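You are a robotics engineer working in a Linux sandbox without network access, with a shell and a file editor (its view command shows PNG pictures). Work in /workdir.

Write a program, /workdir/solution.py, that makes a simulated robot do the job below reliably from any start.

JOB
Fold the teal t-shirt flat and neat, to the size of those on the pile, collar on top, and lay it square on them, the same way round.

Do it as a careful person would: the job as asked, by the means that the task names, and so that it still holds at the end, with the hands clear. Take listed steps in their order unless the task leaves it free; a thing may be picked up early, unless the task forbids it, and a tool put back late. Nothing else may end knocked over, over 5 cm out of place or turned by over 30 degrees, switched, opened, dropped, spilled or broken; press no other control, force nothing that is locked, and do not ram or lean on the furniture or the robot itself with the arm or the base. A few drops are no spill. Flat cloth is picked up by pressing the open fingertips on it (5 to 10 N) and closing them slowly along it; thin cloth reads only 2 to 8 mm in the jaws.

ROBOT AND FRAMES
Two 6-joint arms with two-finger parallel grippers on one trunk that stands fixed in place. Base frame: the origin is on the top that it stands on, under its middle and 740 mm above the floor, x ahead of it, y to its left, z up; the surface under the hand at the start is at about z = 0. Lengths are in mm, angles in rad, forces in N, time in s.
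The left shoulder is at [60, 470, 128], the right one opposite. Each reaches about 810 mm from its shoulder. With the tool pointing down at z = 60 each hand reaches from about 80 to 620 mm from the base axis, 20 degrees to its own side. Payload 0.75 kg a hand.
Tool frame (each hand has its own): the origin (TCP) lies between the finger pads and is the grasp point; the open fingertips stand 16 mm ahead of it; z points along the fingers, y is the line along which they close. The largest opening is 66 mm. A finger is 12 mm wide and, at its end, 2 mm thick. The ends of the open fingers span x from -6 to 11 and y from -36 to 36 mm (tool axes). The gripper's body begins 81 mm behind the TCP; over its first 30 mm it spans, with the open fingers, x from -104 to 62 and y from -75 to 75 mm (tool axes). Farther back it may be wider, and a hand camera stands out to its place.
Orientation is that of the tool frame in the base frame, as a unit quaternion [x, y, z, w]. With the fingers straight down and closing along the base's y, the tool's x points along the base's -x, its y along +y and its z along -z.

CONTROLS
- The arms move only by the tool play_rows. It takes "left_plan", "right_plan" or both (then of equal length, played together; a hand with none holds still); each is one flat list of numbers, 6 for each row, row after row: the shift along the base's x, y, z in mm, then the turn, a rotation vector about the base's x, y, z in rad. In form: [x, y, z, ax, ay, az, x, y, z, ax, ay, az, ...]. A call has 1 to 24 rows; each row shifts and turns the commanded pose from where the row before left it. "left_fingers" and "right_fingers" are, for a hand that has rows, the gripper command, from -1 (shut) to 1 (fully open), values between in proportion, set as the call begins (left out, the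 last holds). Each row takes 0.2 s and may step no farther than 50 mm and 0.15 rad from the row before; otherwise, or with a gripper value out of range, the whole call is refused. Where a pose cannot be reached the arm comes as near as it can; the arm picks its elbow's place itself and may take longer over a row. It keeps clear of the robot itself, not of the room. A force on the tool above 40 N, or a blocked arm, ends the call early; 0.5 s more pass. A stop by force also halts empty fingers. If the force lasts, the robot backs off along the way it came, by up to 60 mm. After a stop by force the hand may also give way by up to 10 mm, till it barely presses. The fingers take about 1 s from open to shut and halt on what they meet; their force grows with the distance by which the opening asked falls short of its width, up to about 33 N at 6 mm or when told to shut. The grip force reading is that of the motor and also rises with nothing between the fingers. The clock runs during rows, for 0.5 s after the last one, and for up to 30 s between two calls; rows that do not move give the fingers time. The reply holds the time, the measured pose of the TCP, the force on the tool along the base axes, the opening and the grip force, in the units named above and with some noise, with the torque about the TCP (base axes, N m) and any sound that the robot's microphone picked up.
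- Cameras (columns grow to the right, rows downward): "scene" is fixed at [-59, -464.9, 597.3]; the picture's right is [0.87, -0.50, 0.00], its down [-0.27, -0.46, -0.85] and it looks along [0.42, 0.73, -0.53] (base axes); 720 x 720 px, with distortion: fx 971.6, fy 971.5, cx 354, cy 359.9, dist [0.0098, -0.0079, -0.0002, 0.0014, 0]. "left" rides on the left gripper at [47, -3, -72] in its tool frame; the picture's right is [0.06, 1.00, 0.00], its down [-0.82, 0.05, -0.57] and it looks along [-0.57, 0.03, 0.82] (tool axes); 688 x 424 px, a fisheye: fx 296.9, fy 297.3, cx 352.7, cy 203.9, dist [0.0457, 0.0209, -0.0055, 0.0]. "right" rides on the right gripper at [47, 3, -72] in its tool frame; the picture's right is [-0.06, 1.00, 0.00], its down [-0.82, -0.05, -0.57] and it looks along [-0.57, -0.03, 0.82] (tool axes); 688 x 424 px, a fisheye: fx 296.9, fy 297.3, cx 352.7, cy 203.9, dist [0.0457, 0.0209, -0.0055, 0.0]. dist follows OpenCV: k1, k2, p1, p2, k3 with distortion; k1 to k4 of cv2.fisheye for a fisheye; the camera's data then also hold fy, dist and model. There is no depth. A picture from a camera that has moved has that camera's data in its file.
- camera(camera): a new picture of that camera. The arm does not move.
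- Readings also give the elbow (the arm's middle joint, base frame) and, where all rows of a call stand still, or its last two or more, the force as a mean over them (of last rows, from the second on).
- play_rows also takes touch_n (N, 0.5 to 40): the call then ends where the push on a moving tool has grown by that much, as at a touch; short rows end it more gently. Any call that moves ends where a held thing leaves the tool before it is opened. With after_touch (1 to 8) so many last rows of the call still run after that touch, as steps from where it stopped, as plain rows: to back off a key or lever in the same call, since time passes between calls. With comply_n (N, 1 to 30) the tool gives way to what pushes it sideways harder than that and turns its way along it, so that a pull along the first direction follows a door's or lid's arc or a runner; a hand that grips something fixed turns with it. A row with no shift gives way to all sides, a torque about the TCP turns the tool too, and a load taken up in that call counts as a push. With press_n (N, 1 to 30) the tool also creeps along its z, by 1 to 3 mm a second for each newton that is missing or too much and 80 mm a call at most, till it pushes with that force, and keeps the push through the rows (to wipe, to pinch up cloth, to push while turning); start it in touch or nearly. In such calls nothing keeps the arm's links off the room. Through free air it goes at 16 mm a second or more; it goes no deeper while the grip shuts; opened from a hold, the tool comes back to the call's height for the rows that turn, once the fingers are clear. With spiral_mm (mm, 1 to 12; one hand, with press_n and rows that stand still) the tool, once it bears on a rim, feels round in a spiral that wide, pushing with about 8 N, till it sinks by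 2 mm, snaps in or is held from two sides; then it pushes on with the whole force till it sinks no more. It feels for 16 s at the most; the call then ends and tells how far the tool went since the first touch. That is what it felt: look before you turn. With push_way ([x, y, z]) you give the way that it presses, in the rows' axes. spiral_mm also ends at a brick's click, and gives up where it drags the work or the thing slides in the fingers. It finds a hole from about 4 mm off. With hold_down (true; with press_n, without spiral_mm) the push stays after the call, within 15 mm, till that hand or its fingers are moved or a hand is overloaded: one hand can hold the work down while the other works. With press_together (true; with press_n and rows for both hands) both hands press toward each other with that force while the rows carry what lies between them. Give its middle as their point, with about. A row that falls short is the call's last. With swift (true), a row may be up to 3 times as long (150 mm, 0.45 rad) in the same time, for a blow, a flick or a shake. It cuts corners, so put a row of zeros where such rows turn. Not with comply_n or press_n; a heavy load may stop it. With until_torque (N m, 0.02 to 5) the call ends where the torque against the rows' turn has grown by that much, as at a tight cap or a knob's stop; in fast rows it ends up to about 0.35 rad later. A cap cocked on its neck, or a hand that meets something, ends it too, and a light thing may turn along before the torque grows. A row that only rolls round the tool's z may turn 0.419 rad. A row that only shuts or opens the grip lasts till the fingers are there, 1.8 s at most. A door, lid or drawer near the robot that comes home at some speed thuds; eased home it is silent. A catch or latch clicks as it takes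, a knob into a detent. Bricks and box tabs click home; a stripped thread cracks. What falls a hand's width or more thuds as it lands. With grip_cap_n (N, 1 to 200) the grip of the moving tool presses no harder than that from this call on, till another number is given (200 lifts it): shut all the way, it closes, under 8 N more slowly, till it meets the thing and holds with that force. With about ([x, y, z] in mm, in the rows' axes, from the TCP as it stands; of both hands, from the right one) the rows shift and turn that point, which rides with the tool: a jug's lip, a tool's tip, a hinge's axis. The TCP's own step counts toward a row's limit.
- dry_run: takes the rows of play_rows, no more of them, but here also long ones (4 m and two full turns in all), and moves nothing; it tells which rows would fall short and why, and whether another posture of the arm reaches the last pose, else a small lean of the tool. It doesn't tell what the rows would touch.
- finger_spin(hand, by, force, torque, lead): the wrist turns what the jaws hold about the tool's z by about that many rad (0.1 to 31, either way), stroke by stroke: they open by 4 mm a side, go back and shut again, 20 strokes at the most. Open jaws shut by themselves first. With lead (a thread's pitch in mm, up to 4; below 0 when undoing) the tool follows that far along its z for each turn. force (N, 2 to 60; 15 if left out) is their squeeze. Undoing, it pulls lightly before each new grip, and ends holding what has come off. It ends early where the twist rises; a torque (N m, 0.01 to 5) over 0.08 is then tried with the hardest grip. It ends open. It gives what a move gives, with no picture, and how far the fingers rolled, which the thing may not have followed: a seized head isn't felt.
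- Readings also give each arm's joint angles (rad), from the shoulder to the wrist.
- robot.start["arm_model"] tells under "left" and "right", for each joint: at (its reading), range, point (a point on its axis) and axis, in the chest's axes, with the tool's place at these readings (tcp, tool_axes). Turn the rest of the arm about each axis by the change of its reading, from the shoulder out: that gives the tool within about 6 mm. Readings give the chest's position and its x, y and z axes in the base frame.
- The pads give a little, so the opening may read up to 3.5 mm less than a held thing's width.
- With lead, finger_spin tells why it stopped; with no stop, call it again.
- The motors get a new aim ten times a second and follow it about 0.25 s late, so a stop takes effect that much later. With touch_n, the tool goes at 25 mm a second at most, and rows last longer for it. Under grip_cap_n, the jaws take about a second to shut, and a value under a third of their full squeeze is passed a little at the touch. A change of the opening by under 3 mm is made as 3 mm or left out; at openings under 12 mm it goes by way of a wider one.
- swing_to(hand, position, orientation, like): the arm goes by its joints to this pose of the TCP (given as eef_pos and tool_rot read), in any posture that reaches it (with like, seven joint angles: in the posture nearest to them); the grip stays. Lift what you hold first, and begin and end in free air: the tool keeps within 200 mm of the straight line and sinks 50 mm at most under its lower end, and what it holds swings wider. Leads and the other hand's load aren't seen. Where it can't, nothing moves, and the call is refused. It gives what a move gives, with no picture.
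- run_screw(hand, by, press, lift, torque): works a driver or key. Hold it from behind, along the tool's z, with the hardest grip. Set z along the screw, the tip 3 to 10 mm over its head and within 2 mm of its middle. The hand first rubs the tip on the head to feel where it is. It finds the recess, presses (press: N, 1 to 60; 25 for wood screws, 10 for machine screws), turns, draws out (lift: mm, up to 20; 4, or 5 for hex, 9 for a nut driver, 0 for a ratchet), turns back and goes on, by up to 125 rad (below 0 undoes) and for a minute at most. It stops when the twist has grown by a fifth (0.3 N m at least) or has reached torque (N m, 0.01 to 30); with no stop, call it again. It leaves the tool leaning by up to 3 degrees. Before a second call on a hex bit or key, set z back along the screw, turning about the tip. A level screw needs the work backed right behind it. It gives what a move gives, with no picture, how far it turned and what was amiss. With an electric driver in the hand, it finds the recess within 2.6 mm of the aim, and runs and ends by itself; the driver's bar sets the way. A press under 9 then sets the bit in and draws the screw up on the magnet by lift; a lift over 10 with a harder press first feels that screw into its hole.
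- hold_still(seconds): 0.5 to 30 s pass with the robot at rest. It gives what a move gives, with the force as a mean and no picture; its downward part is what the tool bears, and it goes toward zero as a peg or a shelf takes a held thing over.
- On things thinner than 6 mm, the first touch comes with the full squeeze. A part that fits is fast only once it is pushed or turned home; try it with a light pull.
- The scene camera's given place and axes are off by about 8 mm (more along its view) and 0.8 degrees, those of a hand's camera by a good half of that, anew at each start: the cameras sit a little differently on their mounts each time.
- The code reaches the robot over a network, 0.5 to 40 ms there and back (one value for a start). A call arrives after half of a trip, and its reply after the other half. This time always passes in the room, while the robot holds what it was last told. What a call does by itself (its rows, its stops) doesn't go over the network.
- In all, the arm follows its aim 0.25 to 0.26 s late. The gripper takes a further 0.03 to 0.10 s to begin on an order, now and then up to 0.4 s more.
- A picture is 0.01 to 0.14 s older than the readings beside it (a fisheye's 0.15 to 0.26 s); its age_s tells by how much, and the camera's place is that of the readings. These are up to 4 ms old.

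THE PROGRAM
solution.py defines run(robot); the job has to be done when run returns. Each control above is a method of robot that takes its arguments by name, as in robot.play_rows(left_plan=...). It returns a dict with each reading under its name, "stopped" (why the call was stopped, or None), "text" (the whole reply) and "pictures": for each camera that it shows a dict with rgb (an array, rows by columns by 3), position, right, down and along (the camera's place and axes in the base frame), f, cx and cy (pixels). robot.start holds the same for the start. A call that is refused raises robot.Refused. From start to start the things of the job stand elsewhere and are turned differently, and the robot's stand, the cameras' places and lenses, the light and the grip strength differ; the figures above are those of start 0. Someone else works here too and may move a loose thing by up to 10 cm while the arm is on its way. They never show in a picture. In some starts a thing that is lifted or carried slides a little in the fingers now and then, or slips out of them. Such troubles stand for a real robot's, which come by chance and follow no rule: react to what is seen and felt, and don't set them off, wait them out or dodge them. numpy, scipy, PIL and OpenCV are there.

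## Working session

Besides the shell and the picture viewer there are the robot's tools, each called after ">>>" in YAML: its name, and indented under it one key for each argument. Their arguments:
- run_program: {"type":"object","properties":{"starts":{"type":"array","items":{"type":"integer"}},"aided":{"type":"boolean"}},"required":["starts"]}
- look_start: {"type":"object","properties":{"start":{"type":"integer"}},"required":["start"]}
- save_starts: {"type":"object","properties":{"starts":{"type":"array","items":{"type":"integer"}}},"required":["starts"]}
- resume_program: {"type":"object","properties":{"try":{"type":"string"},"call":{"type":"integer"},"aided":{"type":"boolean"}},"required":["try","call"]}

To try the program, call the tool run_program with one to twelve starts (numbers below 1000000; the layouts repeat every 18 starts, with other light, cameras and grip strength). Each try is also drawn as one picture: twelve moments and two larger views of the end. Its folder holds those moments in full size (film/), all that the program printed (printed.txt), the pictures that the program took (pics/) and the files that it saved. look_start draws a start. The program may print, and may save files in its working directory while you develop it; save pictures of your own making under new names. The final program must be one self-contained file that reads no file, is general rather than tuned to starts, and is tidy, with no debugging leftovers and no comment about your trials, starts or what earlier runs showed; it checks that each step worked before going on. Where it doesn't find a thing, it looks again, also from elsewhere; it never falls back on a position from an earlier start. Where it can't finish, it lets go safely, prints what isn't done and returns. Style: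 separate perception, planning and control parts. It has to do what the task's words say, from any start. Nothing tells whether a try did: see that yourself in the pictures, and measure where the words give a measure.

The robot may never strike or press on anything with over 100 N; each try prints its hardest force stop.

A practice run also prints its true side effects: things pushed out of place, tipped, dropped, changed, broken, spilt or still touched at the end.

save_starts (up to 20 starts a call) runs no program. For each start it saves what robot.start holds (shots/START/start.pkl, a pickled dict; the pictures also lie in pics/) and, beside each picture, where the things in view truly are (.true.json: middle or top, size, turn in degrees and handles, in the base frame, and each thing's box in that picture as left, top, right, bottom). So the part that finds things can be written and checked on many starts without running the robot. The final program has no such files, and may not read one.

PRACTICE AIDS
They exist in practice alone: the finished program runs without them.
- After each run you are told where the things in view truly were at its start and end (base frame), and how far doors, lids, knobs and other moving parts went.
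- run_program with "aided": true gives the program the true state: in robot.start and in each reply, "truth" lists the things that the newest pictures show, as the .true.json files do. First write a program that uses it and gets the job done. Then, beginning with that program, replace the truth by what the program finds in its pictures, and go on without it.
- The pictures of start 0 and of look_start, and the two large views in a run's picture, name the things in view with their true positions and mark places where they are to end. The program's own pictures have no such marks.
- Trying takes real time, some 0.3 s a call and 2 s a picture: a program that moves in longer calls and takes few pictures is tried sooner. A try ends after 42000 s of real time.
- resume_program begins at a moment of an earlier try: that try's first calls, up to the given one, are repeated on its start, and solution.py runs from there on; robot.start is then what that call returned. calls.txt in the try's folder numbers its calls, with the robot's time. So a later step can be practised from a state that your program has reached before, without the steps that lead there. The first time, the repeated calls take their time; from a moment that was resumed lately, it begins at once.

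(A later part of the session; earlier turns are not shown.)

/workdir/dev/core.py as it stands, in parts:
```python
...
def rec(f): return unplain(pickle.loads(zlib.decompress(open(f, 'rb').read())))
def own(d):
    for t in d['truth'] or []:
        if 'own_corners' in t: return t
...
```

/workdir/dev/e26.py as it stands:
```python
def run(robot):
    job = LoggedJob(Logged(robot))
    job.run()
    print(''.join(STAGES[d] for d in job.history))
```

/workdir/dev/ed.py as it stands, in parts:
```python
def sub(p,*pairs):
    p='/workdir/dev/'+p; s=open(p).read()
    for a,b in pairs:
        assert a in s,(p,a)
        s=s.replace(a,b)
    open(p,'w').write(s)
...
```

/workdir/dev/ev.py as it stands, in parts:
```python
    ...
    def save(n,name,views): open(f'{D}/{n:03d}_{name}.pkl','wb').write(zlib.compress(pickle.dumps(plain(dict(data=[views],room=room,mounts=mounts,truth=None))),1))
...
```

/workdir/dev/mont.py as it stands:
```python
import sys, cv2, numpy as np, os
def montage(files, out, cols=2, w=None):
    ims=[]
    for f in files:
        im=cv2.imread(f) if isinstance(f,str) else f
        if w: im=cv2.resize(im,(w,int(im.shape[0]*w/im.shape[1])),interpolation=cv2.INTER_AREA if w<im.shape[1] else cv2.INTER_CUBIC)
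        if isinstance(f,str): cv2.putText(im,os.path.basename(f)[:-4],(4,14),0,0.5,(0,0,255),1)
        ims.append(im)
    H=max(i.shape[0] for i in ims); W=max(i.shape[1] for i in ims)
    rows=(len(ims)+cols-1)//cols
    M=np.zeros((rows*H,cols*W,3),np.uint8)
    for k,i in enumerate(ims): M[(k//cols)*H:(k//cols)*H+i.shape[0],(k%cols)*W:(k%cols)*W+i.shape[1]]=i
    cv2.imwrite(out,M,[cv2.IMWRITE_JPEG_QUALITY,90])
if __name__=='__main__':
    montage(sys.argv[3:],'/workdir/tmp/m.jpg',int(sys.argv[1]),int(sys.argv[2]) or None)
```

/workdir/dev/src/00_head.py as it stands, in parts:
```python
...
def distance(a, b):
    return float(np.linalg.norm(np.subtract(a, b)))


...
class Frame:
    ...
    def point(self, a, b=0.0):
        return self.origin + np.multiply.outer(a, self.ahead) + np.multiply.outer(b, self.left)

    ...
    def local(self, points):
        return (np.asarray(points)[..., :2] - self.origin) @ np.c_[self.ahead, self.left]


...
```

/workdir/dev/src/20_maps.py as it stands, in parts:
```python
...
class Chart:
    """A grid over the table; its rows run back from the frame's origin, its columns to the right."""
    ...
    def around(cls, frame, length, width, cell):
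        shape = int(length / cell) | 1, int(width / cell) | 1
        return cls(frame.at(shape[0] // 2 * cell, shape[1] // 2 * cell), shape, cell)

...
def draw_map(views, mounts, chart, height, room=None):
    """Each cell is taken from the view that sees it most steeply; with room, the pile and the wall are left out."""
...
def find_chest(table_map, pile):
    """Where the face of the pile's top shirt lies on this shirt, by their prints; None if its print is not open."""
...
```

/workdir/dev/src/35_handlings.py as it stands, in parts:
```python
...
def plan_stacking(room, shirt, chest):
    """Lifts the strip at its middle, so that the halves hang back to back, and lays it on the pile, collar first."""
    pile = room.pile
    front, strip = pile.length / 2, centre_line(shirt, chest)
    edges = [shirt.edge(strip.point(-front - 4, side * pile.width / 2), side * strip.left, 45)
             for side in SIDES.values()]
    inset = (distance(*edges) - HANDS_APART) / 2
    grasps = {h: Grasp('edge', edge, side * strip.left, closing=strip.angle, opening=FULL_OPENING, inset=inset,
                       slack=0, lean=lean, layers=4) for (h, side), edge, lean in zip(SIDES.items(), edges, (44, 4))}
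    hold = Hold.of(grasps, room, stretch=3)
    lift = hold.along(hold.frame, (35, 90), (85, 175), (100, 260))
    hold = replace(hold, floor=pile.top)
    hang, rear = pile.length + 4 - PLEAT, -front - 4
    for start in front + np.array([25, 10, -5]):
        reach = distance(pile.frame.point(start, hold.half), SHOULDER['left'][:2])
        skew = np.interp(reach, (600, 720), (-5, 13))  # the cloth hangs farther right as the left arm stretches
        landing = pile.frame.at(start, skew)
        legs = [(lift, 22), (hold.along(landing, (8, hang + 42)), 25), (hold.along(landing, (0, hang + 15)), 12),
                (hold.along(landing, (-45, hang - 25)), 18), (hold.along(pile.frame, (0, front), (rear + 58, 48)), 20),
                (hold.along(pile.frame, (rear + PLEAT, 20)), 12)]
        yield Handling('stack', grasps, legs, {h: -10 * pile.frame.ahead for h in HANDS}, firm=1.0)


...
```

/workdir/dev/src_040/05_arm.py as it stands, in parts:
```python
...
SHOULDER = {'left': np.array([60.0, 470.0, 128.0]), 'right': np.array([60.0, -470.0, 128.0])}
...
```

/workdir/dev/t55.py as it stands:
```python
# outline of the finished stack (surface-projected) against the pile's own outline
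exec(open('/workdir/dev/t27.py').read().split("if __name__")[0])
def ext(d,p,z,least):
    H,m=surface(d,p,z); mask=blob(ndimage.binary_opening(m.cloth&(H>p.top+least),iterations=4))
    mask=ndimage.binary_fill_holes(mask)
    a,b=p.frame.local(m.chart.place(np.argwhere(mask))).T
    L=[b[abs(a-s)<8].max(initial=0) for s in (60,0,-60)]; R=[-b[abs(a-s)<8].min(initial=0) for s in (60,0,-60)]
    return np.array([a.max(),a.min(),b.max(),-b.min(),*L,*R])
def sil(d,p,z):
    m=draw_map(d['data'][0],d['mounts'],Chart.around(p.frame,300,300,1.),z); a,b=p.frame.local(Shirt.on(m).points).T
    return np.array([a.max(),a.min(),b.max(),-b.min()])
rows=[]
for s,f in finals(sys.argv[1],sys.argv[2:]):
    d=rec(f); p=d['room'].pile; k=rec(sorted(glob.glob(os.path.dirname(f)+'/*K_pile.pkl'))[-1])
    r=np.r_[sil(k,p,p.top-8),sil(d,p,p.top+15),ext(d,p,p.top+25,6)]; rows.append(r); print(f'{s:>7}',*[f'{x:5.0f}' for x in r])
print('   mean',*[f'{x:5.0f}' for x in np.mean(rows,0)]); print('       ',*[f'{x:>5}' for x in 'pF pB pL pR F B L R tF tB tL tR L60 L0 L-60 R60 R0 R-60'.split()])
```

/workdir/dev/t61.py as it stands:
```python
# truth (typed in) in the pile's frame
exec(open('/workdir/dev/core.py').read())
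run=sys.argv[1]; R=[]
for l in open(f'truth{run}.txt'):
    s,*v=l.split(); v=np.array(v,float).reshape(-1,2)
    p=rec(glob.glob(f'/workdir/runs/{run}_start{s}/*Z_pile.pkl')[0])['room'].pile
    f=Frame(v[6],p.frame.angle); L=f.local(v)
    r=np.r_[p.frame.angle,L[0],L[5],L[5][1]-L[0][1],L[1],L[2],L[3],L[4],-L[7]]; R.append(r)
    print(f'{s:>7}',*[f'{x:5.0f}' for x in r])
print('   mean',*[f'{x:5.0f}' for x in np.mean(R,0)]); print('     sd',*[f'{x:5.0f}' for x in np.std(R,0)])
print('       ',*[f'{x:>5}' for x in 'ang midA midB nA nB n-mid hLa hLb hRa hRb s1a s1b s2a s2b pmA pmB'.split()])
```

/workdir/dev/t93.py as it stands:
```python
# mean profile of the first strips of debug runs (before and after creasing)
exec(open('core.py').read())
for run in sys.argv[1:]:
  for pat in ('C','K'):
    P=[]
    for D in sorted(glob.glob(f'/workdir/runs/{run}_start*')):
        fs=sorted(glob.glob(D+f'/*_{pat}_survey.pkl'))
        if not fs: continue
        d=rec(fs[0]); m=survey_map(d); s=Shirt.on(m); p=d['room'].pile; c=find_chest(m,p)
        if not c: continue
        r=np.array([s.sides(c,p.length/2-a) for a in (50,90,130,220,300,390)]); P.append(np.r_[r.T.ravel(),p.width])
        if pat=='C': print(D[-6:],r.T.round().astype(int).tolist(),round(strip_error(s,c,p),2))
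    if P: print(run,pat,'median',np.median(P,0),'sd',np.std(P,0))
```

```bash
cd /workdir/dev; cp clean_040.py ../solution.py; (python3 t93.py 042 > ../tmp/a.txt & ST=Y python3 t55.py 042 > ../tmp/b.txt & ST=Y python3 t27.py 042 > ../tmp/c.txt; wait); cat ../tmp/a.txt ../tmp/b.txt ../tmp/c.txt; grep -h "^K shut" ../runs/042*/log.txt | grep -o "g=[0-9.]*" | paste - - | tr '\n' ';'
```

```text
160969 [[80, 84, 84, 80, 68, 60], [78, 78, 78, 76, 76, 80]] 0.59
187199 [[93, 90, 90, 92, 87, 83], [75, 77, 75, 76, 74, 74]] 0.34
216117 [[82, 82, 82, 78, 72, 64], [78, 82, 82, 84, 84, 90]] 0.3
221020 [[83, 84, 86, 85, 82, 73], [79, 82, 81, 80, 77, 77]] 0.41
291588 [[74, 78, 82, 85, 85, 85], [71, 73, 73, 74, 74, 71]] 0.43
356141 [[84, 85, 88, 92, 93, 91], [79, 78, 76, 71, 66, 63]] 0.37
450303 [[81, 82, 84, 87, 85, 84], [82, 82, 80, 73, 71, 69]] 0.25
506862 [[84, 85, 90, 94, 95, 91], [77, 74, 74, 71, 67, 63]] 0.4
628547 [[84, 86, 86, 84, 74, 64], [62, 64, 70, 72, 74, 80]] 0.8
741873 [[75, 78, 82, 80, 78, 71], [81, 81, 83, 78, 76, 76]] 0.52
886556 [[85, 84, 86, 85, 80, 71], [79, 82, 83, 80, 79, 80]] 0.42
943046 [[74, 75, 78, 78, 74, 67], [86, 88, 86, 81, 77, 75]] 0.35
042 C median [ 82.5  84.   84.9  84.7  80.7  71.9  78.5  79.4  79.2  76.2  75.1  75.5 177.7] sd [ 5.1  4.   3.4  5.3  7.9 10.6  5.9  5.8  4.6  4.   4.7  7.3  0.6]
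042 K median [ 82.1  84.2  84.9  86.4  84.4  77.2  82.   81.9  80.8  78.6  75.6  74.4 177.7] sd [5.1 4.  3.2 5.8 7.5 9.4 5.1 5.3 4.9 4.2 5.2 6.2 0.6]
 160969   112  -111    91    94   112  -113    94    88   113   -99    94    90    93    90    83    90    84    81
 187199   112  -112    94    92   113  -116    95    92   114   -99    93    89    89    87    90    89    85    80
 216117   115  -110    93    94   115  -116    85   107   116  -117    85   111    76    84    80   110    93    77
 221020   111  -112    92    95   116  -117   105    91   117  -115   101    93    97    91    90    92    91    79
 291588   112  -112    92    94   108  -117    86    88   107  -108    88    90    80    86    86    89    83    78
 356141   113  -109    94    92   112  -114    90   100   111  -104    92    97    87    88    84    95    88    78
 450303   114  -110    94    93   120  -115    84   110   120  -116    86   108    80    80    80   103    95    80
 506862   111  -111    93    93   107  -122    93    89   103  -117    93    86    93    91    84    83    86    81
 628547   113  -109    93    93   115  -109    94    92   116  -108    96    91    96    92    81    90    85    80
 741873   113  -112    96    93   116  -111    84    93   118  -108    87    96    80    83    83    89    83    81
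 886556   112  -112    95    93   113  -117    96    97   113   -99    99    98    90    88    88    96    85    84
 943046   112  -111    93    93   114  -116    83    89   116  -116    81    92    81    78    79    90    84    77
   mean   113  -111    93    93   113  -115    91    95   114  -109    91    95    87    86    84    93    87    80
           pF    pB    pL    pR     F     B     L     R    tF    tB    tL    tR   L60    L0  L-60   R60    R0  R-60
160969 L13 h[12 20 28] sd 5.4 print [ 1 -2] -3 err 8 thick 25 neck [101, 7] hem [[91, 22], [84, -14]] sl [[30, 54], [47, -37]]
187199 L17 h[14 21 27] sd 4.9 print [ 3 -4] -2 err 8 thick 21 neck [93, -4] hem [[65, 1], [65, -38]] sl [[24, 63], [39, -23]]
216117 L9 h[12 20 27] sd 5.6 print [ 1 -3] -7 err 16 thick 22 neck [104, -11] hem [[88, 8], [81, -41]] sl [[45, 42], [45, -34]]
221020 L16 h[17 23 29] sd 3.4 print [0 2] 0 err 13 thick 24 neck [100, 6] hem [[69, 24], [72, -39]] sl [[20, 50], [29, -32]]
291588 L6 h[10 18 26] sd 5.1 print [-6  3] 0 err 7 thick 19 neck [88, 13] hem [[93, 35], [66, -40]] sl [[21, 52], [20, -19]]
356141 L11 h[16 22 28] sd 4.7 print [-1 -4] 0 err 8 thick 22 neck [97, 3] hem [[87, 24], [86, -27]] sl [[46, 40], [38, -26]]
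450303 L15 h[14 20 29] sd 5.6 print [ 1 -4] -4 err 17 thick 22 neck [103, -11] hem [[89, 15], [66, -23]] sl [[50, 37], [28, -12]]
506862 L0 h[14 22 29] sd 5.1 print [-9  2] 5 err 17 thick 21 neck [81, 19] hem [[84, 26], [56, -19]] sl [[-7, 68], [18, -2]]
628547 L5 h[14 18 26] sd 3.4 print [ 1 -6] 0 err 8 thick 19 neck [105, 0] hem [[87, 22], [85, -30]] sl [[41, 47], [31, -36]]
741873 L3 h[14 20 29] sd 4.8 print [4 2] -2 err 8 thick 22 neck [103, 5] hem [[90, 12], [82, -32]] sl [[38, 50], [33, 23]]
886556 L2 h[17 22 26] sd 3.1 print [-2  5] 0 err 7 thick 20 neck [101, 14] hem [[70, 16], [74, -55]] sl [[33, 54], [25, -54]]
943046 L8 h[11 19 28] sd 4.9 print [1 4] -2 err 7 thick 20 neck [104, -4] hem [[86, 0], [80, -39]] sl [[32, 45], [35, -24]]
g=6.8	g=6.8;g=6.5	g=6.8;g=7.1	g=6.2;g=7.8	g=8.0;g=6.7	g=7.4;g=6.4	g=5.3;g=7.0	g=5.9;g=7.9	g=7.5;g=6.1	g=6.4;g=6.7	g=6.7;g=6.8	g=6.4;g=6.9	g=6.3;
```

View /workdir/tmp/m.jpg

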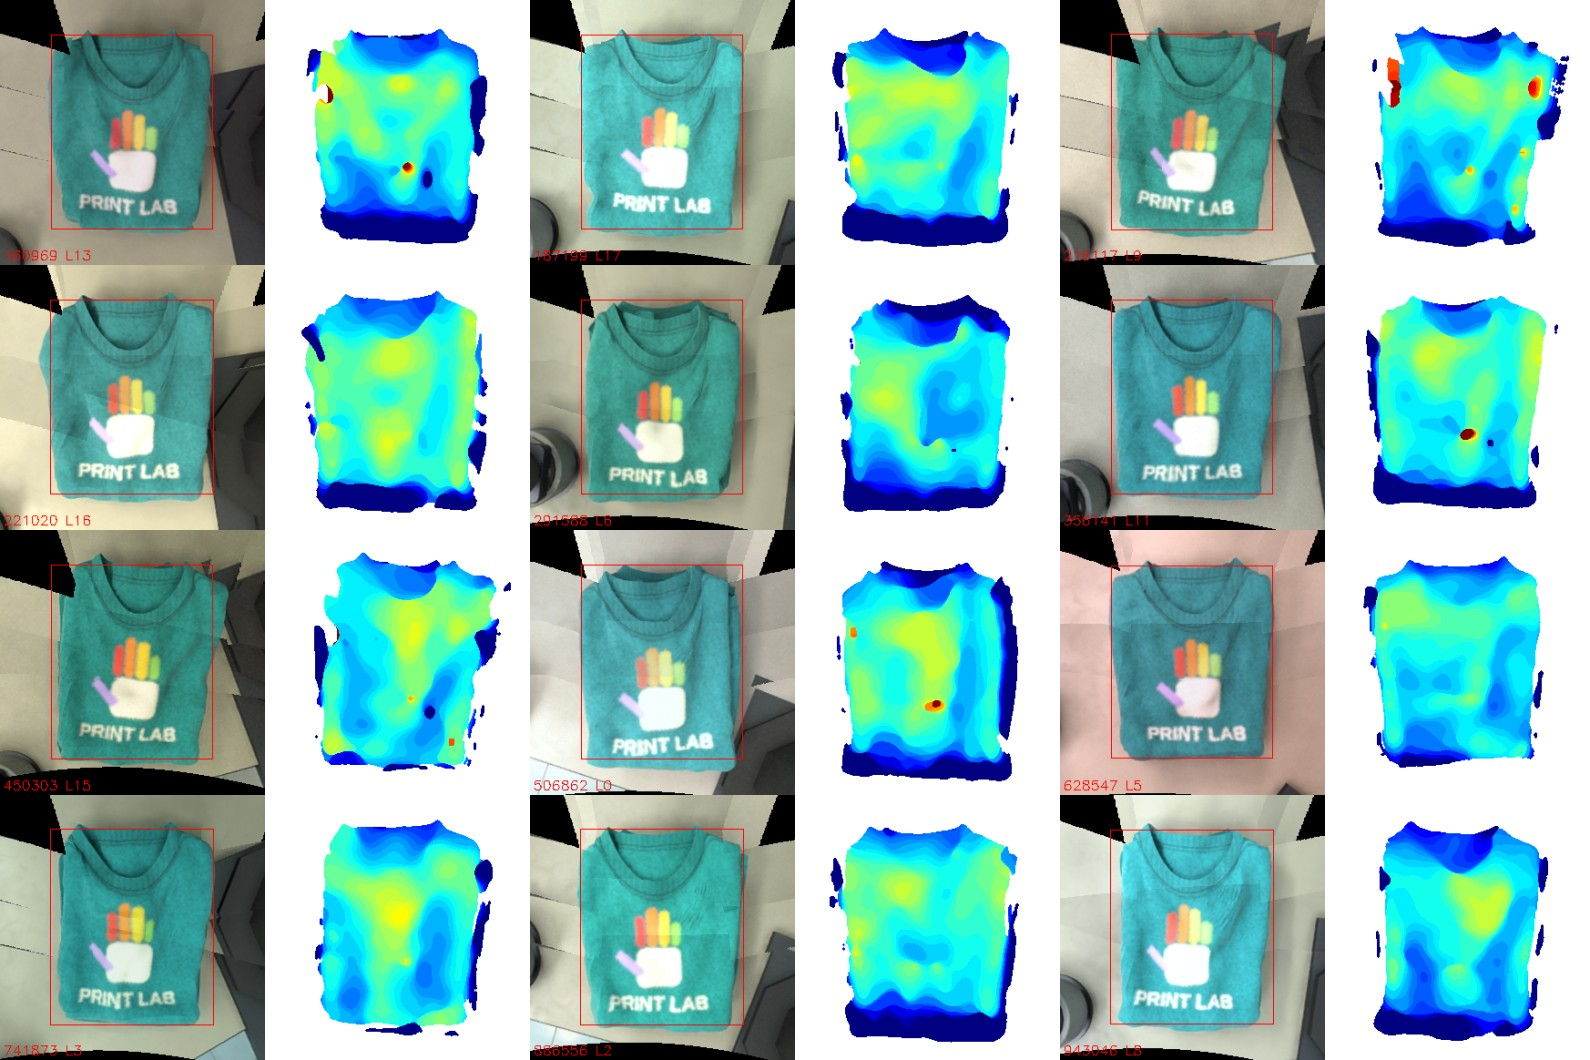

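```bash
cd /workdir/dev; cp -r src src_042; cat > t94.py <<'E'
# lateral offset of the finals against the left arm's reach
exec(open('/workdir/dev/t55.py').read().split("rows=[]")[0])
from multiprocessing import Pool
def one(D):
    try:
        f=sorted(glob.glob(D+'/*[YZ]_pile.pkl'))[-1]; d=rec(f); p=d['room'].pile
        top=draw_map(d['data'][0],d['mounts'],Chart.around(p.frame,290,290,1.0),p.top+22); ch=find_chest(top,p)
        s=sil(d,p,p.top+15); e=ext(d,p,p.top+25,6)
        reach=distance(p.frame.point(p.length/2+25,42),SHOULDER['left'][:2])
        return [int(D.split('/')[-1][:3]),int(D.split('start')[1])%18,reach,p.frame.angle,*p.frame.origin,(s[2]-s[3])/2,(e[4]-e[7])/2,(e[6]-e[9])/2,p.frame.local(ch.point(100))[1],ch.angle-p.frame.angle,p.frame.local(ch.origin)[0],s[0],s[1]]
    except Exception as e: print(D,e)
R=np.array([r for r in Pool(6).map(one,[D for run in sys.argv[1:] for D in glob.glob(f'/workdir/runs/{run}_start*')]) if r]); np.save('/workdir/tmp/R.npy',R)
print('L n', 'reach ang x y silB b60 b-60 neckB rot printA F B')
for L in sorted(set(R[:,1]),key=lambda L:R[R[:,1]==L,2].mean()):
    r=R[R[:,1]==L]; print(f'{L:2.0f}',len(r),*[f'{x:5.0f}' for x in r[:,2:].mean(0)],' | ',r[:,7].round().astype(int),r[:,9].round().astype(int))
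E
python3 t94.py 033 035 038 040 042; grep -h "^K" ../runs/042_start216117/log.txt ../runs/042_start741873/log.txt | grep "at \|plan" | cut -c1-220
```

```text
L n reach ang x y silB b60 b-60 neckB rot printA F B
 5 3   560    37   209  -154    -5    -6    -2   -20    -3     1   116  -110  |  [-11  -9   3] [-11 -42  -6]
17 4   598    18   195  -156    -4    -5     0    -1    -0     4   116  -110  |  [-7 -7 -8  0] [ 5 -2  2 -8]
 6 3   604     6   100  -166    -0    -2     2    -4    -2    -3   110  -116  |  [-3  3 -4] [  2 -16   3]
 2 5   613    21   118  -207    -2    -3    -0    -3    -1    -4   110  -117  |  [  1   3 -10  -6  -3] [  7   6 -24 -11   5]
10 3   620    24   143  -214    -1    -1     1     3    -0    -4   110  -119  |  [ 0 -3  1] [14 -3 -2]
 8 3   624     8   133  -182    -2    -3     1    -1    -2    -0   113  -115  |  [-8  4 -5] [-2 -2  0]
 1 3   638     5   162  -178     2    -1     4     4     1    -2   111  -113  |  [ 2 -4  0] [21 -4 -5]
 0 4   639    22   145  -228    -1    -1    -1     6     2    -4   111  -119  |  [-3 -4 -1  5] [ 0 14 -2 11]
 4 2   661    16   185  -222     3     4     3     7     0    -1   113  -115  |  [5 2] [6 8]
11 3   669    -9   103  -195    -4    -4     1    -3     0     1   113  -113  |  [-2 -6 -4] [  8 -12  -4]
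14 2   674    10   187  -221    -5    -4    -2    -5    -2    -1   114  -114  |  [-4 -3] [-6 -4]
 7 3   691    12   208  -235    -1    -2     2    -7     0    -2   113  -114  |  [-5  0 -3] [-10  -5  -5]
12 3   722   -20   134  -214    -6    -3     3     1    -0    -5   112  -117  |  [-4 -1 -3] [2 1 1]
 9 4   724   -18    82  -235    -8   -10    -0    -9    -4    -1   114  -118  |  [ -8  -8  -9 -17] [ -1 -17  -2 -15]
15 4   726   -21    96  -226    -7    -9     0    -5    -2     0   115  -115  |  [  3 -12 -14 -12] [  8 -20   4 -11]
13 3   734   -13   137  -244    -1    -2     0     2    -0    -2   112  -114  |  [-1 -6  1] [ 7  7 -7]
16 4   746    -9   158  -259    -6   -10    -3    -7    -2    -3   112  -120  |  [-11 -11 -19   2] [-15 -18   2   2]
 3 4   778   -23   159  -258     0     1     3     8     1     3   116  -112  |  [-3  7  4 -4] [10 21  5 -2]
K plan t=278.0 w=1554 stack cost 625 end [array([  16., -166.,   73.]), array([ -12., -245.,   73.])]
K at t=295.9 w=1710 | l [309 114  36] e=[ 0.2  2.5 -2.7] yaw=-88 tilt=[  1 -41] g=6.9 F=[ 0  0 -5] | r [314  50  28] e=[ 0.9  2.3 14.5] yaw=-87 tilt=[0 4] g=6.0 F=[ -5 -11  -2]
K at t=299.3 w=1782 | l [407 127 264] e=[-3.2 -2.   2.7] yaw=-88 tilt=[  2 -45] g=6.9 F=[-6  3 -2] | r [410  57 257] e=[ -1.7   0.9 -12.5] yaw=-87 tilt=[23 26] g=6.0 F=[ 2  4 -1]
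K at t=303.4 w=1880 | l [ 231 -233  292] e=[ 3.3  2.4 -0. ] yaw=-109 tilt=[  2 -65] g=6.9 F=[-5 11 -4] | r [ 209 -300  285] e=[ 2.7 -1.9  8.4] yaw=-109 tilt=[-12   5] g=5.3 F=[4 4 2]
K at t=305.0 w=1917 | l [ 224 -231  265] e=[ 1.8 -0.3  1.1] yaw=-110 tilt=[ 10 -58] g=6.9 F=[-1  3 -1] | r [ 201 -297  258] e=[-1.8 -1.2 -0.1] yaw=-109 tilt=[-22  12] g=5.3 F=[0 1 2]
K at t=306.5 w=1973 | l [ 181 -216  225] e=[-1.1 -1.7 -9.7] yaw=-109 tilt=[ -6 -49] g=6.7 F=[-4 12 -3] | r [ 158 -283  218] e=[ 3.  -0.6 -1.6] yaw=-109 tilt=[-31   4] g=5.3 F=[ 1 -1  2]
K at t=309.4 w=2083 | l [  44 -183  105] e=[ 3.1 -0.  -6.8] yaw=-108 tilt=[-14 -41] g=6.7 F=[  1 -11  -2] | r [  21 -249   98] e=[ 1.3  2.6 -3.6] yaw=-109 tilt=[-47  -4] g=5.3 F=[1 0 3]
K at t=311.0 w=2138 | l [  14 -172   77] e=[ 0.3 -0.6 -1.5] yaw=-109 tilt=[-22 -42] g=6.7 F=[ 1 -9 -2] | r [  -9 -239   70] e=[-2.5 -0.7  1.1] yaw=-95 tilt=[-31  -5] g=5.3 F=[ 3  4 -1]
K plan t=284.1 w=1570 stack cost 649 end [array([  97., -187.,   66.]), array([  65., -264.,   66.])]
K at t=305.6 w=1750 | l [325 121  29] e=[-1.1  3.4 -3.4] yaw=-87 tilt=[  2 -41] g=6.4 F=[ 0 -1 -3] | r [328  47  22] e=[-0.3  3.4 16.5] yaw=-88 tilt=[-1  6] g=6.4 F=[-5 -9 -2]
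K at t=308.9 w=1829 | l [420 134 257] e=[-3.  -2.5  6.7] yaw=-88 tilt=[  2 -45] g=6.4 F=[-6  2 -3] | r [423  54 251] e=[ -0.7   1.7 -10.1] yaw=-87 tilt=[39 20] g=6.4 F=[ 7 13  3]
K at t=313.0 w=1911 | l [ 295 -259  283] e=[-0.5 -0.6 -1.7] yaw=-114 tilt=[ 46 -72] g=6.4 F=[-1  8  2] | r [ 264 -332  277] e=[ 0.2 -1.1  1.6] yaw=-114 tilt=[-5  4] g=6.4 F=[4 3 1]
K at t=314.3 w=1939 | l [ 288 -255  256] e=[-1.4 -0.2  3.2] yaw=-113 tilt=[ 39 -65] g=6.4 F=[-1  7 -2] | r [ 256 -329  250] e=[-0.3 -2.5  0.8] yaw=-113 tilt=[-7  4] g=6.4 F=[5 3 4]
K at t=315.9 w=1988 | l [ 246 -238  216] e=[ 3.  -2.  -8.8] yaw=-112 tilt=[ 15 -55] g=6.1 F=[  3 -15   0] | r [ 215 -312  210] e=[ 0.3 -1.4  3.4] yaw=-113 tilt=[-14   4] g=6.4 F=[1 1 2]
K at t=318.4 w=2074 | l [ 126 -201   97] e=[ 4.6  2.6 -6.1] yaw=-112 tilt=[-16 -41] g=6.1 F=[ 1 -5 -2] | r [  95 -275   91] e=[ 1.1  0.6 -3.2] yaw=-113 tilt=[-38   4] g=6.1 F=[1 1 2]
K at t=319.9 w=2135 | l [  97 -188   69] e=[ 2.5  1.1 -5.9] yaw=-113 tilt=[-17 -40] g=6.1 F=[  4 -11  -3] | r [  65 -262   63] e=[-1.   0.7 -2. ] yaw=-113 tilt=[-39   4] g=6.1 F=[ 0 -2  2]
```

```bash
cd /workdir/dev; cat > t95.py <<'E'
# true outline corners of the final against the true top shirt of the pile
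exec(open('core.py').read())
R=[]
for D in sorted(glob.glob(f'/workdir/runs/{sys.argv[1]}_start*')):
    d=rec(sorted(glob.glob(D+'/*Y_pile.pkl'))[-1]); p=d['room'].pile; t=own(d)
    top=lambda d:max([t for t in d['truth'] if 'folded' in t['name']],key=lambda t:t['top_z'])
    q=top(d); q0=top(rec(sorted(glob.glob(D+'/*K_pile.pkl'))[-1]))
    def quad(t):
        c=p.frame.local(np.array(t['corners'])); return np.array([c[np.argmax(c@v)] for v in ([1,1],[1,-1],[-1,1],[-1,-1])]).ravel()
    r=np.r_[quad(t),quad(q),quad(q0),p.frame.local(np.array(t['centre'])),p.frame.local(np.array(q['centre'])),p.frame.local(np.array(q0['centre']))]; R.append(r); print(D[-6:],*[f'{x:4.0f}' for x in r])
print('  mean',*[f'{x:4.0f}' for x in np.mean(R,0)])
E
python3 t95.py 042
```

```text
160969   90   84   90  -81 -101   71 -109  -69   84   90   83  -96 -119   70 -121  -71   89   89   85  -97 -115   70 -118  -70   -9    5   -6   -0   -2   -1
187199   85   89   86  -91 -108   86 -114  -74   80   92   81  -96 -123   68 -123  -71   85   91   83  -95 -119   69 -121  -71  -17    2   -9   -0   -5   -1
216117  100   80   83 -106  -99   83 -103  -76   91   93   92  -95 -115   66 -114  -73   92   91   92  -95 -112   67 -111  -73   -7   -2    1   -2    3   -1
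221020   90   83   90  -86 -112   80 -113  -78   80   89   77  -99 -124   66 -125  -74   85   88   83  -98 -119   66 -120  -74  -15    1  -11   -4   -5   -3
291588   94   74   84  -85 -110   83 -103  -71   86   93   88  -94 -117   68 -116  -71   91   93   91  -94 -112   69 -113  -71  -14    5   -3    0    2   -0
356141   91   87   84  -97 -109   82 -111  -73   89   94   85  -93 -117   74 -119  -67   91   93   88  -93 -113   72 -115  -68  -10    3   -3    3    0    2
450303  105   68   82 -104  -93   87 -112  -71   88   92   84  -94 -117   73 -120  -69   90   92   88  -94 -114   71 -116  -68  -10    0   -4    1    0    1
506862   73   95   84  -67 -116   91 -120  -77   76   94   76  -93 -125   73 -128  -67   84   93   79  -92 -120   74 -123  -66  -26    6  -13    3   -7    3
628547   88   92   97  -87 -106   69 -103  -84   91   89   91  -98 -112   66 -114  -74   92   88   91  -98 -112   66 -113  -74   -5   -1    2   -3    3   -3
741873  108   57   84  -91 -105   76 -112  -72   78   90   76  -96 -125   70 -126  -69   85   90   81  -96 -119   71 -123  -69  -12    1  -12   -1   -6   -1
886556   89   91   80  -96 -108   80 -110  -74   86   94   84  -93 -118   70 -120  -69   89   94   88  -93 -115   71 -115  -69  -12    1   -4    1    0    2
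943046  100   76   88  -89  -98   80 -111  -69   90   88   87 -100 -114   66 -118  -74   91   87   88  -99 -113   67 -115  -73  -10   -4   -2   -5    0   -4
  mean   93   81   86  -90 -105   80 -110  -74   85   92   84  -96 -119   69 -120  -71   89   91   86  -96 -115   69 -117  -70  -12    1   -5   -1   -1   -1
```

```bash
cd /workdir/dev; python3 - <<'E'
from ed import *
sub('src/35_handlings.py',("(-5, 13))","(-4, 16))"))
E
./build.sh e26.py; (python3 fake2.py 3 2>&1 | tail -3 & python3 fake2.py 5 2>&1 | tail -3; wait); python3 mkclean.py; python3 -m pyflakes ../solution.py 2>&1 | head; cp ../solution.py clean_043.py; cp -r src src_043; python3 pick.py 1 4 7 10 12 14 9 15 16 5 3 0
```

```text
Done.
ABJCK
5 t 347.1 cpu 50
Done.
ABJCK
3 t 346.5 cpu 53
1573 lines
python3.13: No module named pyflakes
[66205, 653602, 833875, 936928, 199812, 704984, 49149, 52791, 484000, 756581, 528663, 424800]
```

>>> run_program:
  starts: [66205,653602,833875,936928,199812,704984,49149,52791,484000,756581,528663,424800]

```text
start 66205: the program ran to its end; ended at 410 s after 223 calls; force stops 0; side effects: none; picture: runs/043_start66205/film.png
truly, at the start (base frame, mm): teal t-shirt middle [338.0, 93.0, 20.0], its own corners (two of the hem, then the upper outer ends) [[315.0, 118.0, -3.0], [298.0, 100.0, -3.0], [320.0, 5.0, -4.0], [275.0, 194.0, -4.0]], the middle of its top edge [366.0, 133.0, -3.0], 25% lying open; folded teal t-shirt middle [158.0, -179.0, 44.0]; folded teal t-shirt middle [164.0, -180.0, 24.0]; folded teal t-shirt middle [157.0, -175.0, 5.0]
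truly, at the end (base frame, mm): teal t-shirt middle [154.0, -179.0, 56.0], its own corners (two of the hem, then the upper outer ends) [[255.0, -142.0, 57.0], [232.0, -221.0, 53.0], [205.0, -130.0, 59.0], [202.0, -205.0, 54.0]], the middle of its top edge [266.0, -157.0, 56.0], 27% lying open; folded teal t-shirt middle [156.0, -180.0, 38.0]; folded teal t-shirt middle [163.0, -180.0, 21.0]; folded teal t-shirt middle [157.0, -175.0, 4.0]; sticky notes middle [489.0, -498.0, 0.0], turned -103.0 degrees; lint roller middle [554.0, 510.0, 21.0], turned -86.0 degrees
Done.

start 653602: the program ran to its end; ended at 415 s after 223 calls; force stops 0; side effects: none; picture: runs/043_start653602/film.png
truly, at the start (base frame, mm): teal t-shirt middle [330.0, 46.0, 23.0], its own corners (two of the hem, then the upper outer ends) [[301.0, 64.0, -1.0], [290.0, 41.0, -1.0], [338.0, -44.0, -1.0], [241.0, 125.0, -1.0]], the middle of its top edge [346.0, 91.0, -1.0], 25% lying open; folded teal t-shirt middle [182.0, -222.0, 47.0]; folded teal t-shirt middle [188.0, -221.0, 27.0]; folded teal t-shirt middle [181.0, -217.0, 7.0]
truly, at the end (base frame, mm): teal t-shirt middle [174.0, -226.0, 58.0], its own corners (two of the hem, then the upper outer ends) [[262.0, -157.0, 57.0], [262.0, -226.0, 58.0], [233.0, -192.0, 57.0], [215.0, -264.0, 52.0]], the middle of its top edge [280.0, -202.0, 56.0], 27% lying open; folded teal t-shirt middle [178.0, -224.0, 39.0]; folded teal t-shirt middle [187.0, -222.0, 23.0]; folded teal t-shirt middle [180.0, -218.0, 6.0]; sticky notes middle [448.0, -517.0, 3.0], turned -108.0 degrees; lint roller middle [597.0, 482.0, 23.0], turned -91.0 degrees
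Done.

start 833875: the program ran to its end; ended at 403 s after 223 calls; force stops 0; side effects: none; picture: runs/043_start833875/film.png
truly, at the start (base frame, mm): teal t-shirt middle [219.0, 73.0, 22.0], its own corners (two of the hem, then the upper outer ends) [[196.0, 98.0, -2.0], [179.0, 79.0, -2.0], [201.0, -16.0, -2.0], [156.0, 173.0, -2.0]], the middle of its top edge [247.0, 112.0, -2.0], 25% lying open; folded teal t-shirt middle [202.0, -238.0, 46.0]; folded teal t-shirt middle [208.0, -238.0, 26.0]; lint roller middle [472.0, 559.0, 22.0], turned -78.0 degrees; folded teal t-shirt middle [201.0, -233.0, 6.0]
truly, at the end (base frame, mm): teal t-shirt middle [196.0, -236.0, 58.0], its own corners (two of the hem, then the upper outer ends) [[297.0, -189.0, 58.0], [296.0, -248.0, 58.0], [233.0, -183.0, 62.0], [231.0, -284.0, 54.0]], the middle of its top edge [305.0, -227.0, 57.0], 25% lying open; folded teal t-shirt middle [200.0, -239.0, 40.0]; folded teal t-shirt middle [207.0, -238.0, 23.0]; folded teal t-shirt middle [201.0, -233.0, 6.0]; lint roller middle [472.0, 559.0, 22.0], turned -78.0 degrees; sticky notes middle [534.0, -449.0, 2.0], turned -95.0 degrees
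Done.

start 936928: the program ran to its end; ended at 411 s after 224 calls; force stops 0; side effects: none; picture: runs/043_start936928/film.png
truly, at the start (base frame, mm): teal t-shirt middle [285.0, 160.0, 17.0], its own corners (two of the hem, then the upper outer ends) [[251.0, 159.0, -6.0], [254.0, 134.0, -6.0], [339.0, 87.0, -6.0], [168.0, 179.0, -7.0]], the middle of its top edge [274.0, 206.0, -6.0], 25% lying open; folded teal t-shirt middle [143.0, -214.0, 41.0]; folded teal t-shirt middle [148.0, -212.0, 22.0]; folded teal t-shirt middle [140.0, -210.0, 2.0]; lint roller middle [451.0, 598.0, 18.0], turned -76.0 degrees
truly, at the end (base frame, mm): teal t-shirt middle [123.0, -216.0, 54.0], its own corners (two of the hem, then the upper outer ends) [[195.0, -172.0, 55.0], [202.0, -194.0, 56.0], [167.0, -171.0, 65.0], [183.0, -248.0, 50.0]], the middle of its top edge [228.0, -156.0, 54.0], 28% lying open; folded teal t-shirt middle [137.0, -216.0, 34.0]; folded teal t-shirt middle [146.0, -214.0, 18.0]; folded teal t-shirt middle [140.0, -210.0, 1.0]; lint roller middle [451.0, 598.0, 18.0], turned -76.0 degrees; sticky notes middle [565.0, -406.0, -3.0], turned -93.0 degrees
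Done.

start 199812: the program ran to its end; ended at 406 s after 225 calls; force stops 0; side effects: none; picture: runs/043_start199812/film.png
truly, at the start (base frame, mm): teal t-shirt middle [327.0, 69.0, 19.0], its own corners (two of the hem, then the upper outer ends) [[304.0, 94.0, -4.0], [287.0, 75.0, -4.0], [311.0, -20.0, -5.0], [261.0, 168.0, -5.0]], the middle of its top edge [354.0, 109.0, -4.0], 25% lying open; folded teal t-shirt middle [131.0, -211.0, 43.0]; folded teal t-shirt middle [136.0, -214.0, 23.0]; folded teal t-shirt middle [132.0, -207.0, 4.0]
truly, at the end (base frame, mm): teal t-shirt middle [122.0, -206.0, 55.0], its own corners (two of the hem, then the upper outer ends) [[223.0, -221.0, 60.0], [199.0, -273.0, 57.0], [172.0, -173.0, 58.0], [150.0, -267.0, 52.0]], the middle of its top edge [226.0, -244.0, 54.0], 26% lying open; folded teal t-shirt middle [127.0, -210.0, 36.0]; folded teal t-shirt middle [135.0, -214.0, 20.0]; folded teal t-shirt middle [132.0, -207.0, 3.0]; sticky notes middle [417.0, -502.0, -1.0], turned -108.0 degrees
Done.

start 704984: the program ran to its end; ended at 414 s after 224 calls; force stops 0; side effects: none; picture: runs/043_start704984/film.png
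truly, at the start (base frame, mm): teal t-shirt middle [317.0, 104.0, 15.0], its own corners (two of the hem, then the upper outer ends) [[284.0, 115.0, -8.0], [278.0, 90.0, -8.0], [343.0, 17.0, -8.0], [213.0, 162.0, -9.0]], the middle of its top edge [322.0, 151.0, -8.0], 25% lying open; folded teal t-shirt middle [186.0, -223.0, 39.0]; folded teal t-shirt middle [192.0, -222.0, 20.0]; folded teal t-shirt middle [185.0, -218.0, 0.0]; lint roller middle [533.0, 557.0, 16.0], turned -83.0 degrees
truly, at the end (base frame, mm): teal t-shirt middle [178.0, -221.0, 51.0], its own corners (two of the hem, then the upper outer ends) [[276.0, -181.0, 58.0], [279.0, -244.0, 49.0], [215.0, -165.0, 55.0], [236.0, -265.0, 47.0]], the middle of its top edge [290.0, -198.0, 52.0], 26% lying open; folded teal t-shirt middle [183.0, -223.0, 32.0]; folded teal t-shirt middle [191.0, -223.0, 16.0]; folded teal t-shirt middle [184.0, -218.0, -1.0]; sticky notes middle [520.0, -452.0, -5.0], turned -100.0 degrees; lint roller middle [533.0, 557.0, 16.0], turned -83.0 degrees
Done.

start 49149: the program ran to its end; ended at 411 s after 223 calls; force stops 0; side effects: none; picture: runs/043_start49149/film.png
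truly, at the start (base frame, mm): teal t-shirt middle [335.0, 42.0, 25.0], its own corners (two of the hem, then the upper outer ends) [[303.0, 54.0, 1.0], [296.0, 30.0, 1.0], [359.0, -45.0, 1.0], [233.0, 103.0, 1.0]], the middle of its top edge [342.0, 89.0, 1.0], 25% lying open; folded teal t-shirt middle [85.0, -235.0, 49.0]; folded teal t-shirt middle [91.0, -238.0, 29.0]; folded teal t-shirt middle [87.0, -231.0, 9.0]
truly, at the end (base frame, mm): teal t-shirt middle [74.0, -232.0, 62.0], its own corners (two of the hem, then the upper outer ends) [[182.0, -247.0, 62.0], [146.0, -299.0, 62.0], [143.0, -204.0, 68.0], [83.0, -302.0, 63.0]], the middle of its top edge [187.0, -249.0, 66.0], 25% lying open; folded teal t-shirt middle [84.0, -235.0, 43.0]; folded teal t-shirt middle [90.0, -238.0, 26.0]; folded teal t-shirt middle [86.0, -231.0, 9.0]; sticky notes middle [442.0, -509.0, 5.0], turned -108.0 degrees
Done.

start 52791: the program ran to its end; ended at 406 s after 221 calls; force stops 0; side effects: none; picture: runs/043_start52791/film.png
truly, at the start (base frame, mm): teal t-shirt middle [342.0, 35.0, 22.0], its own corners (two of the hem, then the upper outer ends) [[313.0, 53.0, -1.0], [302.0, 30.0, -1.0], [350.0, -55.0, -2.0], [253.0, 114.0, -2.0]], the middle of its top edge [358.0, 80.0, -1.0], 25% lying open; folded teal t-shirt middle [95.0, -226.0, 46.0]; folded teal t-shirt middle [100.0, -229.0, 26.0]; folded teal t-shirt middle [97.0, -221.0, 7.0]; lint roller middle [570.0, 469.0, 23.0], turned -87.0 degrees
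truly, at the end (base frame, mm): teal t-shirt middle [86.0, -222.0, 60.0], its own corners (two of the hem, then the upper outer ends) [[201.0, -209.0, 58.0], [150.0, -274.0, 64.0], [156.0, -209.0, 64.0], [90.0, -282.0, 57.0]], the middle of its top edge [191.0, -261.0, 58.0], 27% lying open; folded teal t-shirt middle [92.0, -225.0, 40.0]; folded teal t-shirt middle [98.0, -228.0, 24.0]; folded teal t-shirt middle [96.0, -221.0, 6.0]; lint roller middle [570.0, 469.0, 23.0], turned -87.0 degrees; sticky notes middle [475.0, -536.0, 2.0], turned -104.0 degrees
Done.

start 484000: the program ran to its end; ended at 411 s after 221 calls; force stops 0; side effects: none; picture: runs/043_start484000/film.png
truly, at the start (base frame, mm): teal t-shirt middle [266.0, 68.0, 23.0], its own corners (two of the hem, then the upper outer ends) [[236.0, 85.0, -1.0], [225.0, 62.0, -1.0], [275.0, -22.0, -1.0], [175.0, 145.0, -1.0]], the middle of its top edge [280.0, 113.0, -1.0], 25% lying open; folded teal t-shirt middle [154.0, -261.0, 47.0]; folded teal t-shirt middle [160.0, -263.0, 27.0]; folded teal t-shirt middle [154.0, -257.0, 7.0]; lint roller middle [551.0, 468.0, 24.0], turned -86.0 degrees
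truly, at the end (base frame, mm): teal t-shirt middle [140.0, -258.0, 59.0], its own corners (two of the hem, then the upper outer ends) [[251.0, -238.0, 59.0], [219.0, -294.0, 59.0], [183.0, -208.0, 62.0], [173.0, -307.0, 54.0]], the middle of its top edge [253.0, -277.0, 59.0], 25% lying open; folded teal t-shirt middle [147.0, -261.0, 40.0]; folded teal t-shirt middle [156.0, -263.0, 23.0]; folded teal t-shirt middle [153.0, -257.0, 6.0]; lint roller middle [551.0, 468.0, 24.0], turned -86.0 degrees; sticky notes middle [487.0, -540.0, 3.0], turned -103.0 degrees
Done.

start 756581: the program ran to its end; ended at 409 s after 224 calls; force stops 0; side effects: none; picture: runs/043_start756581/film.png
truly, at the start (base frame, mm): teal t-shirt middle [225.0, 177.0, 17.0], its own corners (two of the hem, then the upper outer ends) [[192.0, 184.0, -6.0], [188.0, 159.0, -6.0], [261.0, 93.0, -7.0], [116.0, 224.0, -7.0]], the middle of its top edge [226.0, 224.0, -7.0], 25% lying open; sticky notes middle [551.0, -374.0, -3.0], turned -94.0 degrees; lint roller middle [471.0, 633.0, 18.0], turned -77.0 degrees; folded teal t-shirt middle [213.0, -156.0, 41.0]; folded teal t-shirt middle [218.0, -153.0, 21.0]; folded teal t-shirt middle [210.0, -153.0, 2.0]
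truly, at the end (base frame, mm): teal t-shirt middle [210.0, -160.0, 54.0], its own corners (two of the hem, then the upper outer ends) [[273.0, -77.0, 53.0], [294.0, -133.0, 50.0], [233.0, -95.0, 63.0], [265.0, -155.0, 55.0]], the middle of its top edge [287.0, -82.0, 57.0], 25% lying open; folded teal t-shirt middle [212.0, -157.0, 34.0]; folded teal t-shirt middle [218.0, -154.0, 18.0]; folded teal t-shirt middle [209.0, -153.0, 1.0]; sticky notes middle [551.0, -374.0, -3.0], turned -94.0 degrees; lint roller middle [471.0, 633.0, 18.0], turned -77.0 degrees
Done.

start 528663: the program ran to its end; ended at 400 s after 223 calls; force stops 0; side effects: none; picture: runs/043_start528663/film.png
truly, at the start (base frame, mm): teal t-shirt middle [220.0, 106.0, 19.0], its own corners (two of the hem, then the upper outer ends) [[186.0, 105.0, -4.0], [188.0, 80.0, -4.0], [274.0, 33.0, -5.0], [102.0, 125.0, -5.0]], the middle of its top edge [209.0, 152.0, -4.0], 25% lying open; folded teal t-shirt middle [153.0, -257.0, 43.0]; folded teal t-shirt middle [159.0, -260.0, 23.0]; folded teal t-shirt middle [155.0, -252.0, 4.0]; lint roller middle [439.0, 562.0, 20.0], turned -75.0 degrees
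truly, at the end (base frame, mm): teal t-shirt middle [147.0, -248.0, 54.0], its own corners (two of the hem, then the upper outer ends) [[234.0, -291.0, 53.0], [219.0, -329.0, 54.0], [191.0, -206.0, 54.0], [176.0, -294.0, 53.0]], the middle of its top edge [252.0, -284.0, 61.0], 26% lying open; folded teal t-shirt middle [148.0, -255.0, 35.0]; folded teal t-shirt middle [156.0, -259.0, 19.0]; folded teal t-shirt middle [154.0, -252.0, 2.0]; lint roller middle [439.0, 562.0, 20.0], turned -75.0 degrees; sticky notes middle [560.0, -441.0, -1.0], turned -92.0 degrees
Done.

start 424800: the program ran to its end; ended at 411 s after 223 calls; force stops 0; side effects: none; picture: runs/043_start424800/film.png
truly, at the start (base frame, mm): teal t-shirt middle [312.0, 22.0, 24.0], its own corners (two of the hem, then the upper outer ends) [[281.0, 36.0, 1.0], [272.0, 12.0, 1.0], [329.0, -67.0, 1.0], [214.0, 90.0, 1.0]], the middle of its top edge [322.0, 68.0, 1.0], 25% lying open; folded teal t-shirt middle [137.0, -228.0, 49.0]; folded teal t-shirt middle [143.0, -226.0, 29.0]; folded teal t-shirt middle [135.0, -223.0, 9.0]
truly, at the end (base frame, mm): teal t-shirt middle [129.0, -225.0, 61.0], its own corners (two of the hem, then the upper outer ends) [[217.0, -160.0, 63.0], [221.0, -209.0, 61.0], [170.0, -170.0, 65.0], [188.0, -251.0, 57.0]], the middle of its top edge [228.0, -177.0, 65.0], 26% lying open; folded teal t-shirt middle [132.0, -229.0, 42.0]; folded teal t-shirt middle [141.0, -227.0, 25.0]; folded teal t-shirt middle [134.0, -223.0, 8.0]; lint roller middle [503.0, 507.0, 25.0], turned -78.0 degrees; sticky notes middle [565.0, -501.0, 5.0], turned -95.0 degrees
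Done.
```

```bash
cd /workdir/dev; cat > truth043.txt <<'E'
66205 154 -179 255 -142 232 -221 205 -130 202 -205 266 -157 156 -180 158 -179
653602 174 -226 262 -157 262 -226 233 -192 215 -264 280 -202 178 -224 182 -222
833875 196 -236 297 -189 296 -248 233 -183 231 -284 305 -227 200 -239 202 -238
936928 123 -216 195 -172 202 -194 167 -171 183 -248 228 -156 137 -216 143 -214
199812 122 -206 223 -221 199 -273 172 -173 150 -267 226 -244 127 -210 131 -211
704984 178 -221 276 -181 279 -244 215 -165 236 -265 290 -198 183 -223 186 -223
49149 74 -232 182 -247 146 -299 143 -204 83 -302 187 -249 84 -235 85 -235
52791 86 -222 201 -209 150 -274 156 -209 90 -282 191 -261 92 -225 95 -226
484000 140 -258 251 -238 219 -294 183 -208 173 -307 253 -277 147 -261 154 -261
756581 210 -160 273 -77 294 -133 233 -95 265 -155 287 -82 212 -157 213 -156
528663 147 -248 234 -291 219 -329 191 -206 176 -294 252 -284 148 -255 153 -257
424800 129 -225 217 -160 221 -209 170 -170 188 -251 228 -177 132 -229 137 -228
E
python3 ev.py 043; (python3 t55.py 043 > ../tmp/b.txt & python3 t27.py 043 > ../tmp/c.txt; wait); cat ../tmp/b.txt ../tmp/c.txt; python3 t61.py 043
```

```text
[('199812', 43), ('424800', 43), ('484000', 43), ('t49149', 43), ('t52791', 43), ('528663', 43), ('653602', 43), ('t66205', 43), ('704984', 43), ('756581', 43), ('833875', 43), ('936928', 43)]
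  49149   112  -112    93    94   111  -118    89    93   117  -118    90    96    85    90    83    96    88    84
  52791   113  -111    94    93   114  -114   101   104   115  -116    91   109    87    89    89   108    94    80
  66205   112  -112    92    93   122  -111    93    97   123  -108    92   100    85    91    82    98    94    84
 199812   114  -110    94    94   114  -113    93    90   114  -108    93    87    78    93    87    85    86    82
 424800   111  -111    91    94   110  -112    94    92   110  -104    94    90    87    89    85    88    87    82
 484000   113  -109    94    93   111  -115    90    88   112  -116    91    88    89    83    81    85    85    83
 528663   114  -110    93    95   113  -110    93    88   111  -110    96    91    96    91    89    87    80    81
 653602   114  -110    94    93   113  -113    90   112   114  -114    91   114    81    83    81   107   102    87
 704984   112  -111    94    93   116  -114   100    91   117  -106   103    89    98    93    91    86    82    81
 756581   111  -111    94    91   113  -108    90    96   114   -96    90    94    84    89    80    93    86    80
 833875   112  -111    94    92   118  -111    87    93   117  -111    90    90    84    85    84    89    84    76
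 936928   112  -112    94    93   112  -121   102    92   113  -108   104    91   101    98    93    85    87    83
   mean   113  -111    93    93   114  -113    94    95   115  -110    94    95    88    90    85    92    88    82
           pF    pB    pL    pR     F     B     L     R    tF    tB    tL    tR   L60    L0  L-60   R60    R0  R-60
49149 L9 h[14 18 28] sd 4.7 print [-5  7] 2 err 11
52791 L15 h[15 21 29] sd 5.8 print [1 1] 0 err 12
66205 L1 h[16 20 26] sd 3.3 print [ 8 10] 4 err 17
199812 L12 h[12 20 28] sd 4.2 print [-1  1] 0 err 6
424800 L0 h[12 18 23] sd 3.2 print [-1  2] -2 err 5
484000 L16 h[16 20 29] sd 4.6 print [ 0 -2] 0 err 7
528663 L3 h[14 19 28] sd 3.6 print [ 0 10] 1 err 12
653602 L4 h[14 20 28] sd 4.4 print [-2 -8] -3 err 20
704984 L14 h[14 20 25] sd 3.1 print [2 8] 0 err 8
756581 L5 h[11 17 29] sd 5.3 print [2 4] 1 err 6
833875 L7 h[16 22 29] sd 3.8 print [-1  0] -4 err 9
936928 L10 h[11 22 29] sd 5.4 print [-2 10] 3 err 16
  66205     5    -2     1   112    13    12   102    29    72   -47    53    46    44   -29    -2    -1
 653602    16    -4    -1   104    -7    -6    99    41    80   -25    62    16    25   -49    -4    -1
 833875    12    -3     4   105   -10   -14   105    29    92   -29    44    48    21   -50    -2    -1
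 936928    24   -13     6   108    18    12    71    17    68    -6    46    29    29   -48    -6     1
 199812   -20    -6     2   105     2    -0    94    22    89   -35    30    50    41   -46    -4    -0
 704984    10    -5     3   110     6     3    99    25    91   -37    42    52    45   -51    -3     1
  49149   -18   -10    -0   102    19    19    97    19    79   -42    47    48    20   -64    -1    -0
  52791   -21    -7     1   105     2     1    96    54    72   -25    54    38    19   -54    -3    -0
 484000    -9    -7     2   107     1    -1    99    39    76   -21    27    58    33   -41    -7    -1
 756581    37    -3    -1   105    15    16    97    27    80   -30    54    37    44   -30    -1    -0
 528663   -23    -4     6   107    14     8    93     0    94   -40    20    62    41   -25    -5    -0
 424800    22    -1     5   108    12     7   105    32    90   -15    57    40    44   -41    -5     1
   mean     3    -5     2   107     7     5    96    28    82   -29    45    44    34   -44    -4    -0
     sd    20     3     2     2     9     9     8    13     9    11    12    12    10    11     2     1
          ang  midA  midB    nA    nB n-mid   hLa   hLb   hRa   hRb   s1a   s1b   s2a   s2b   pmA   pmB
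```

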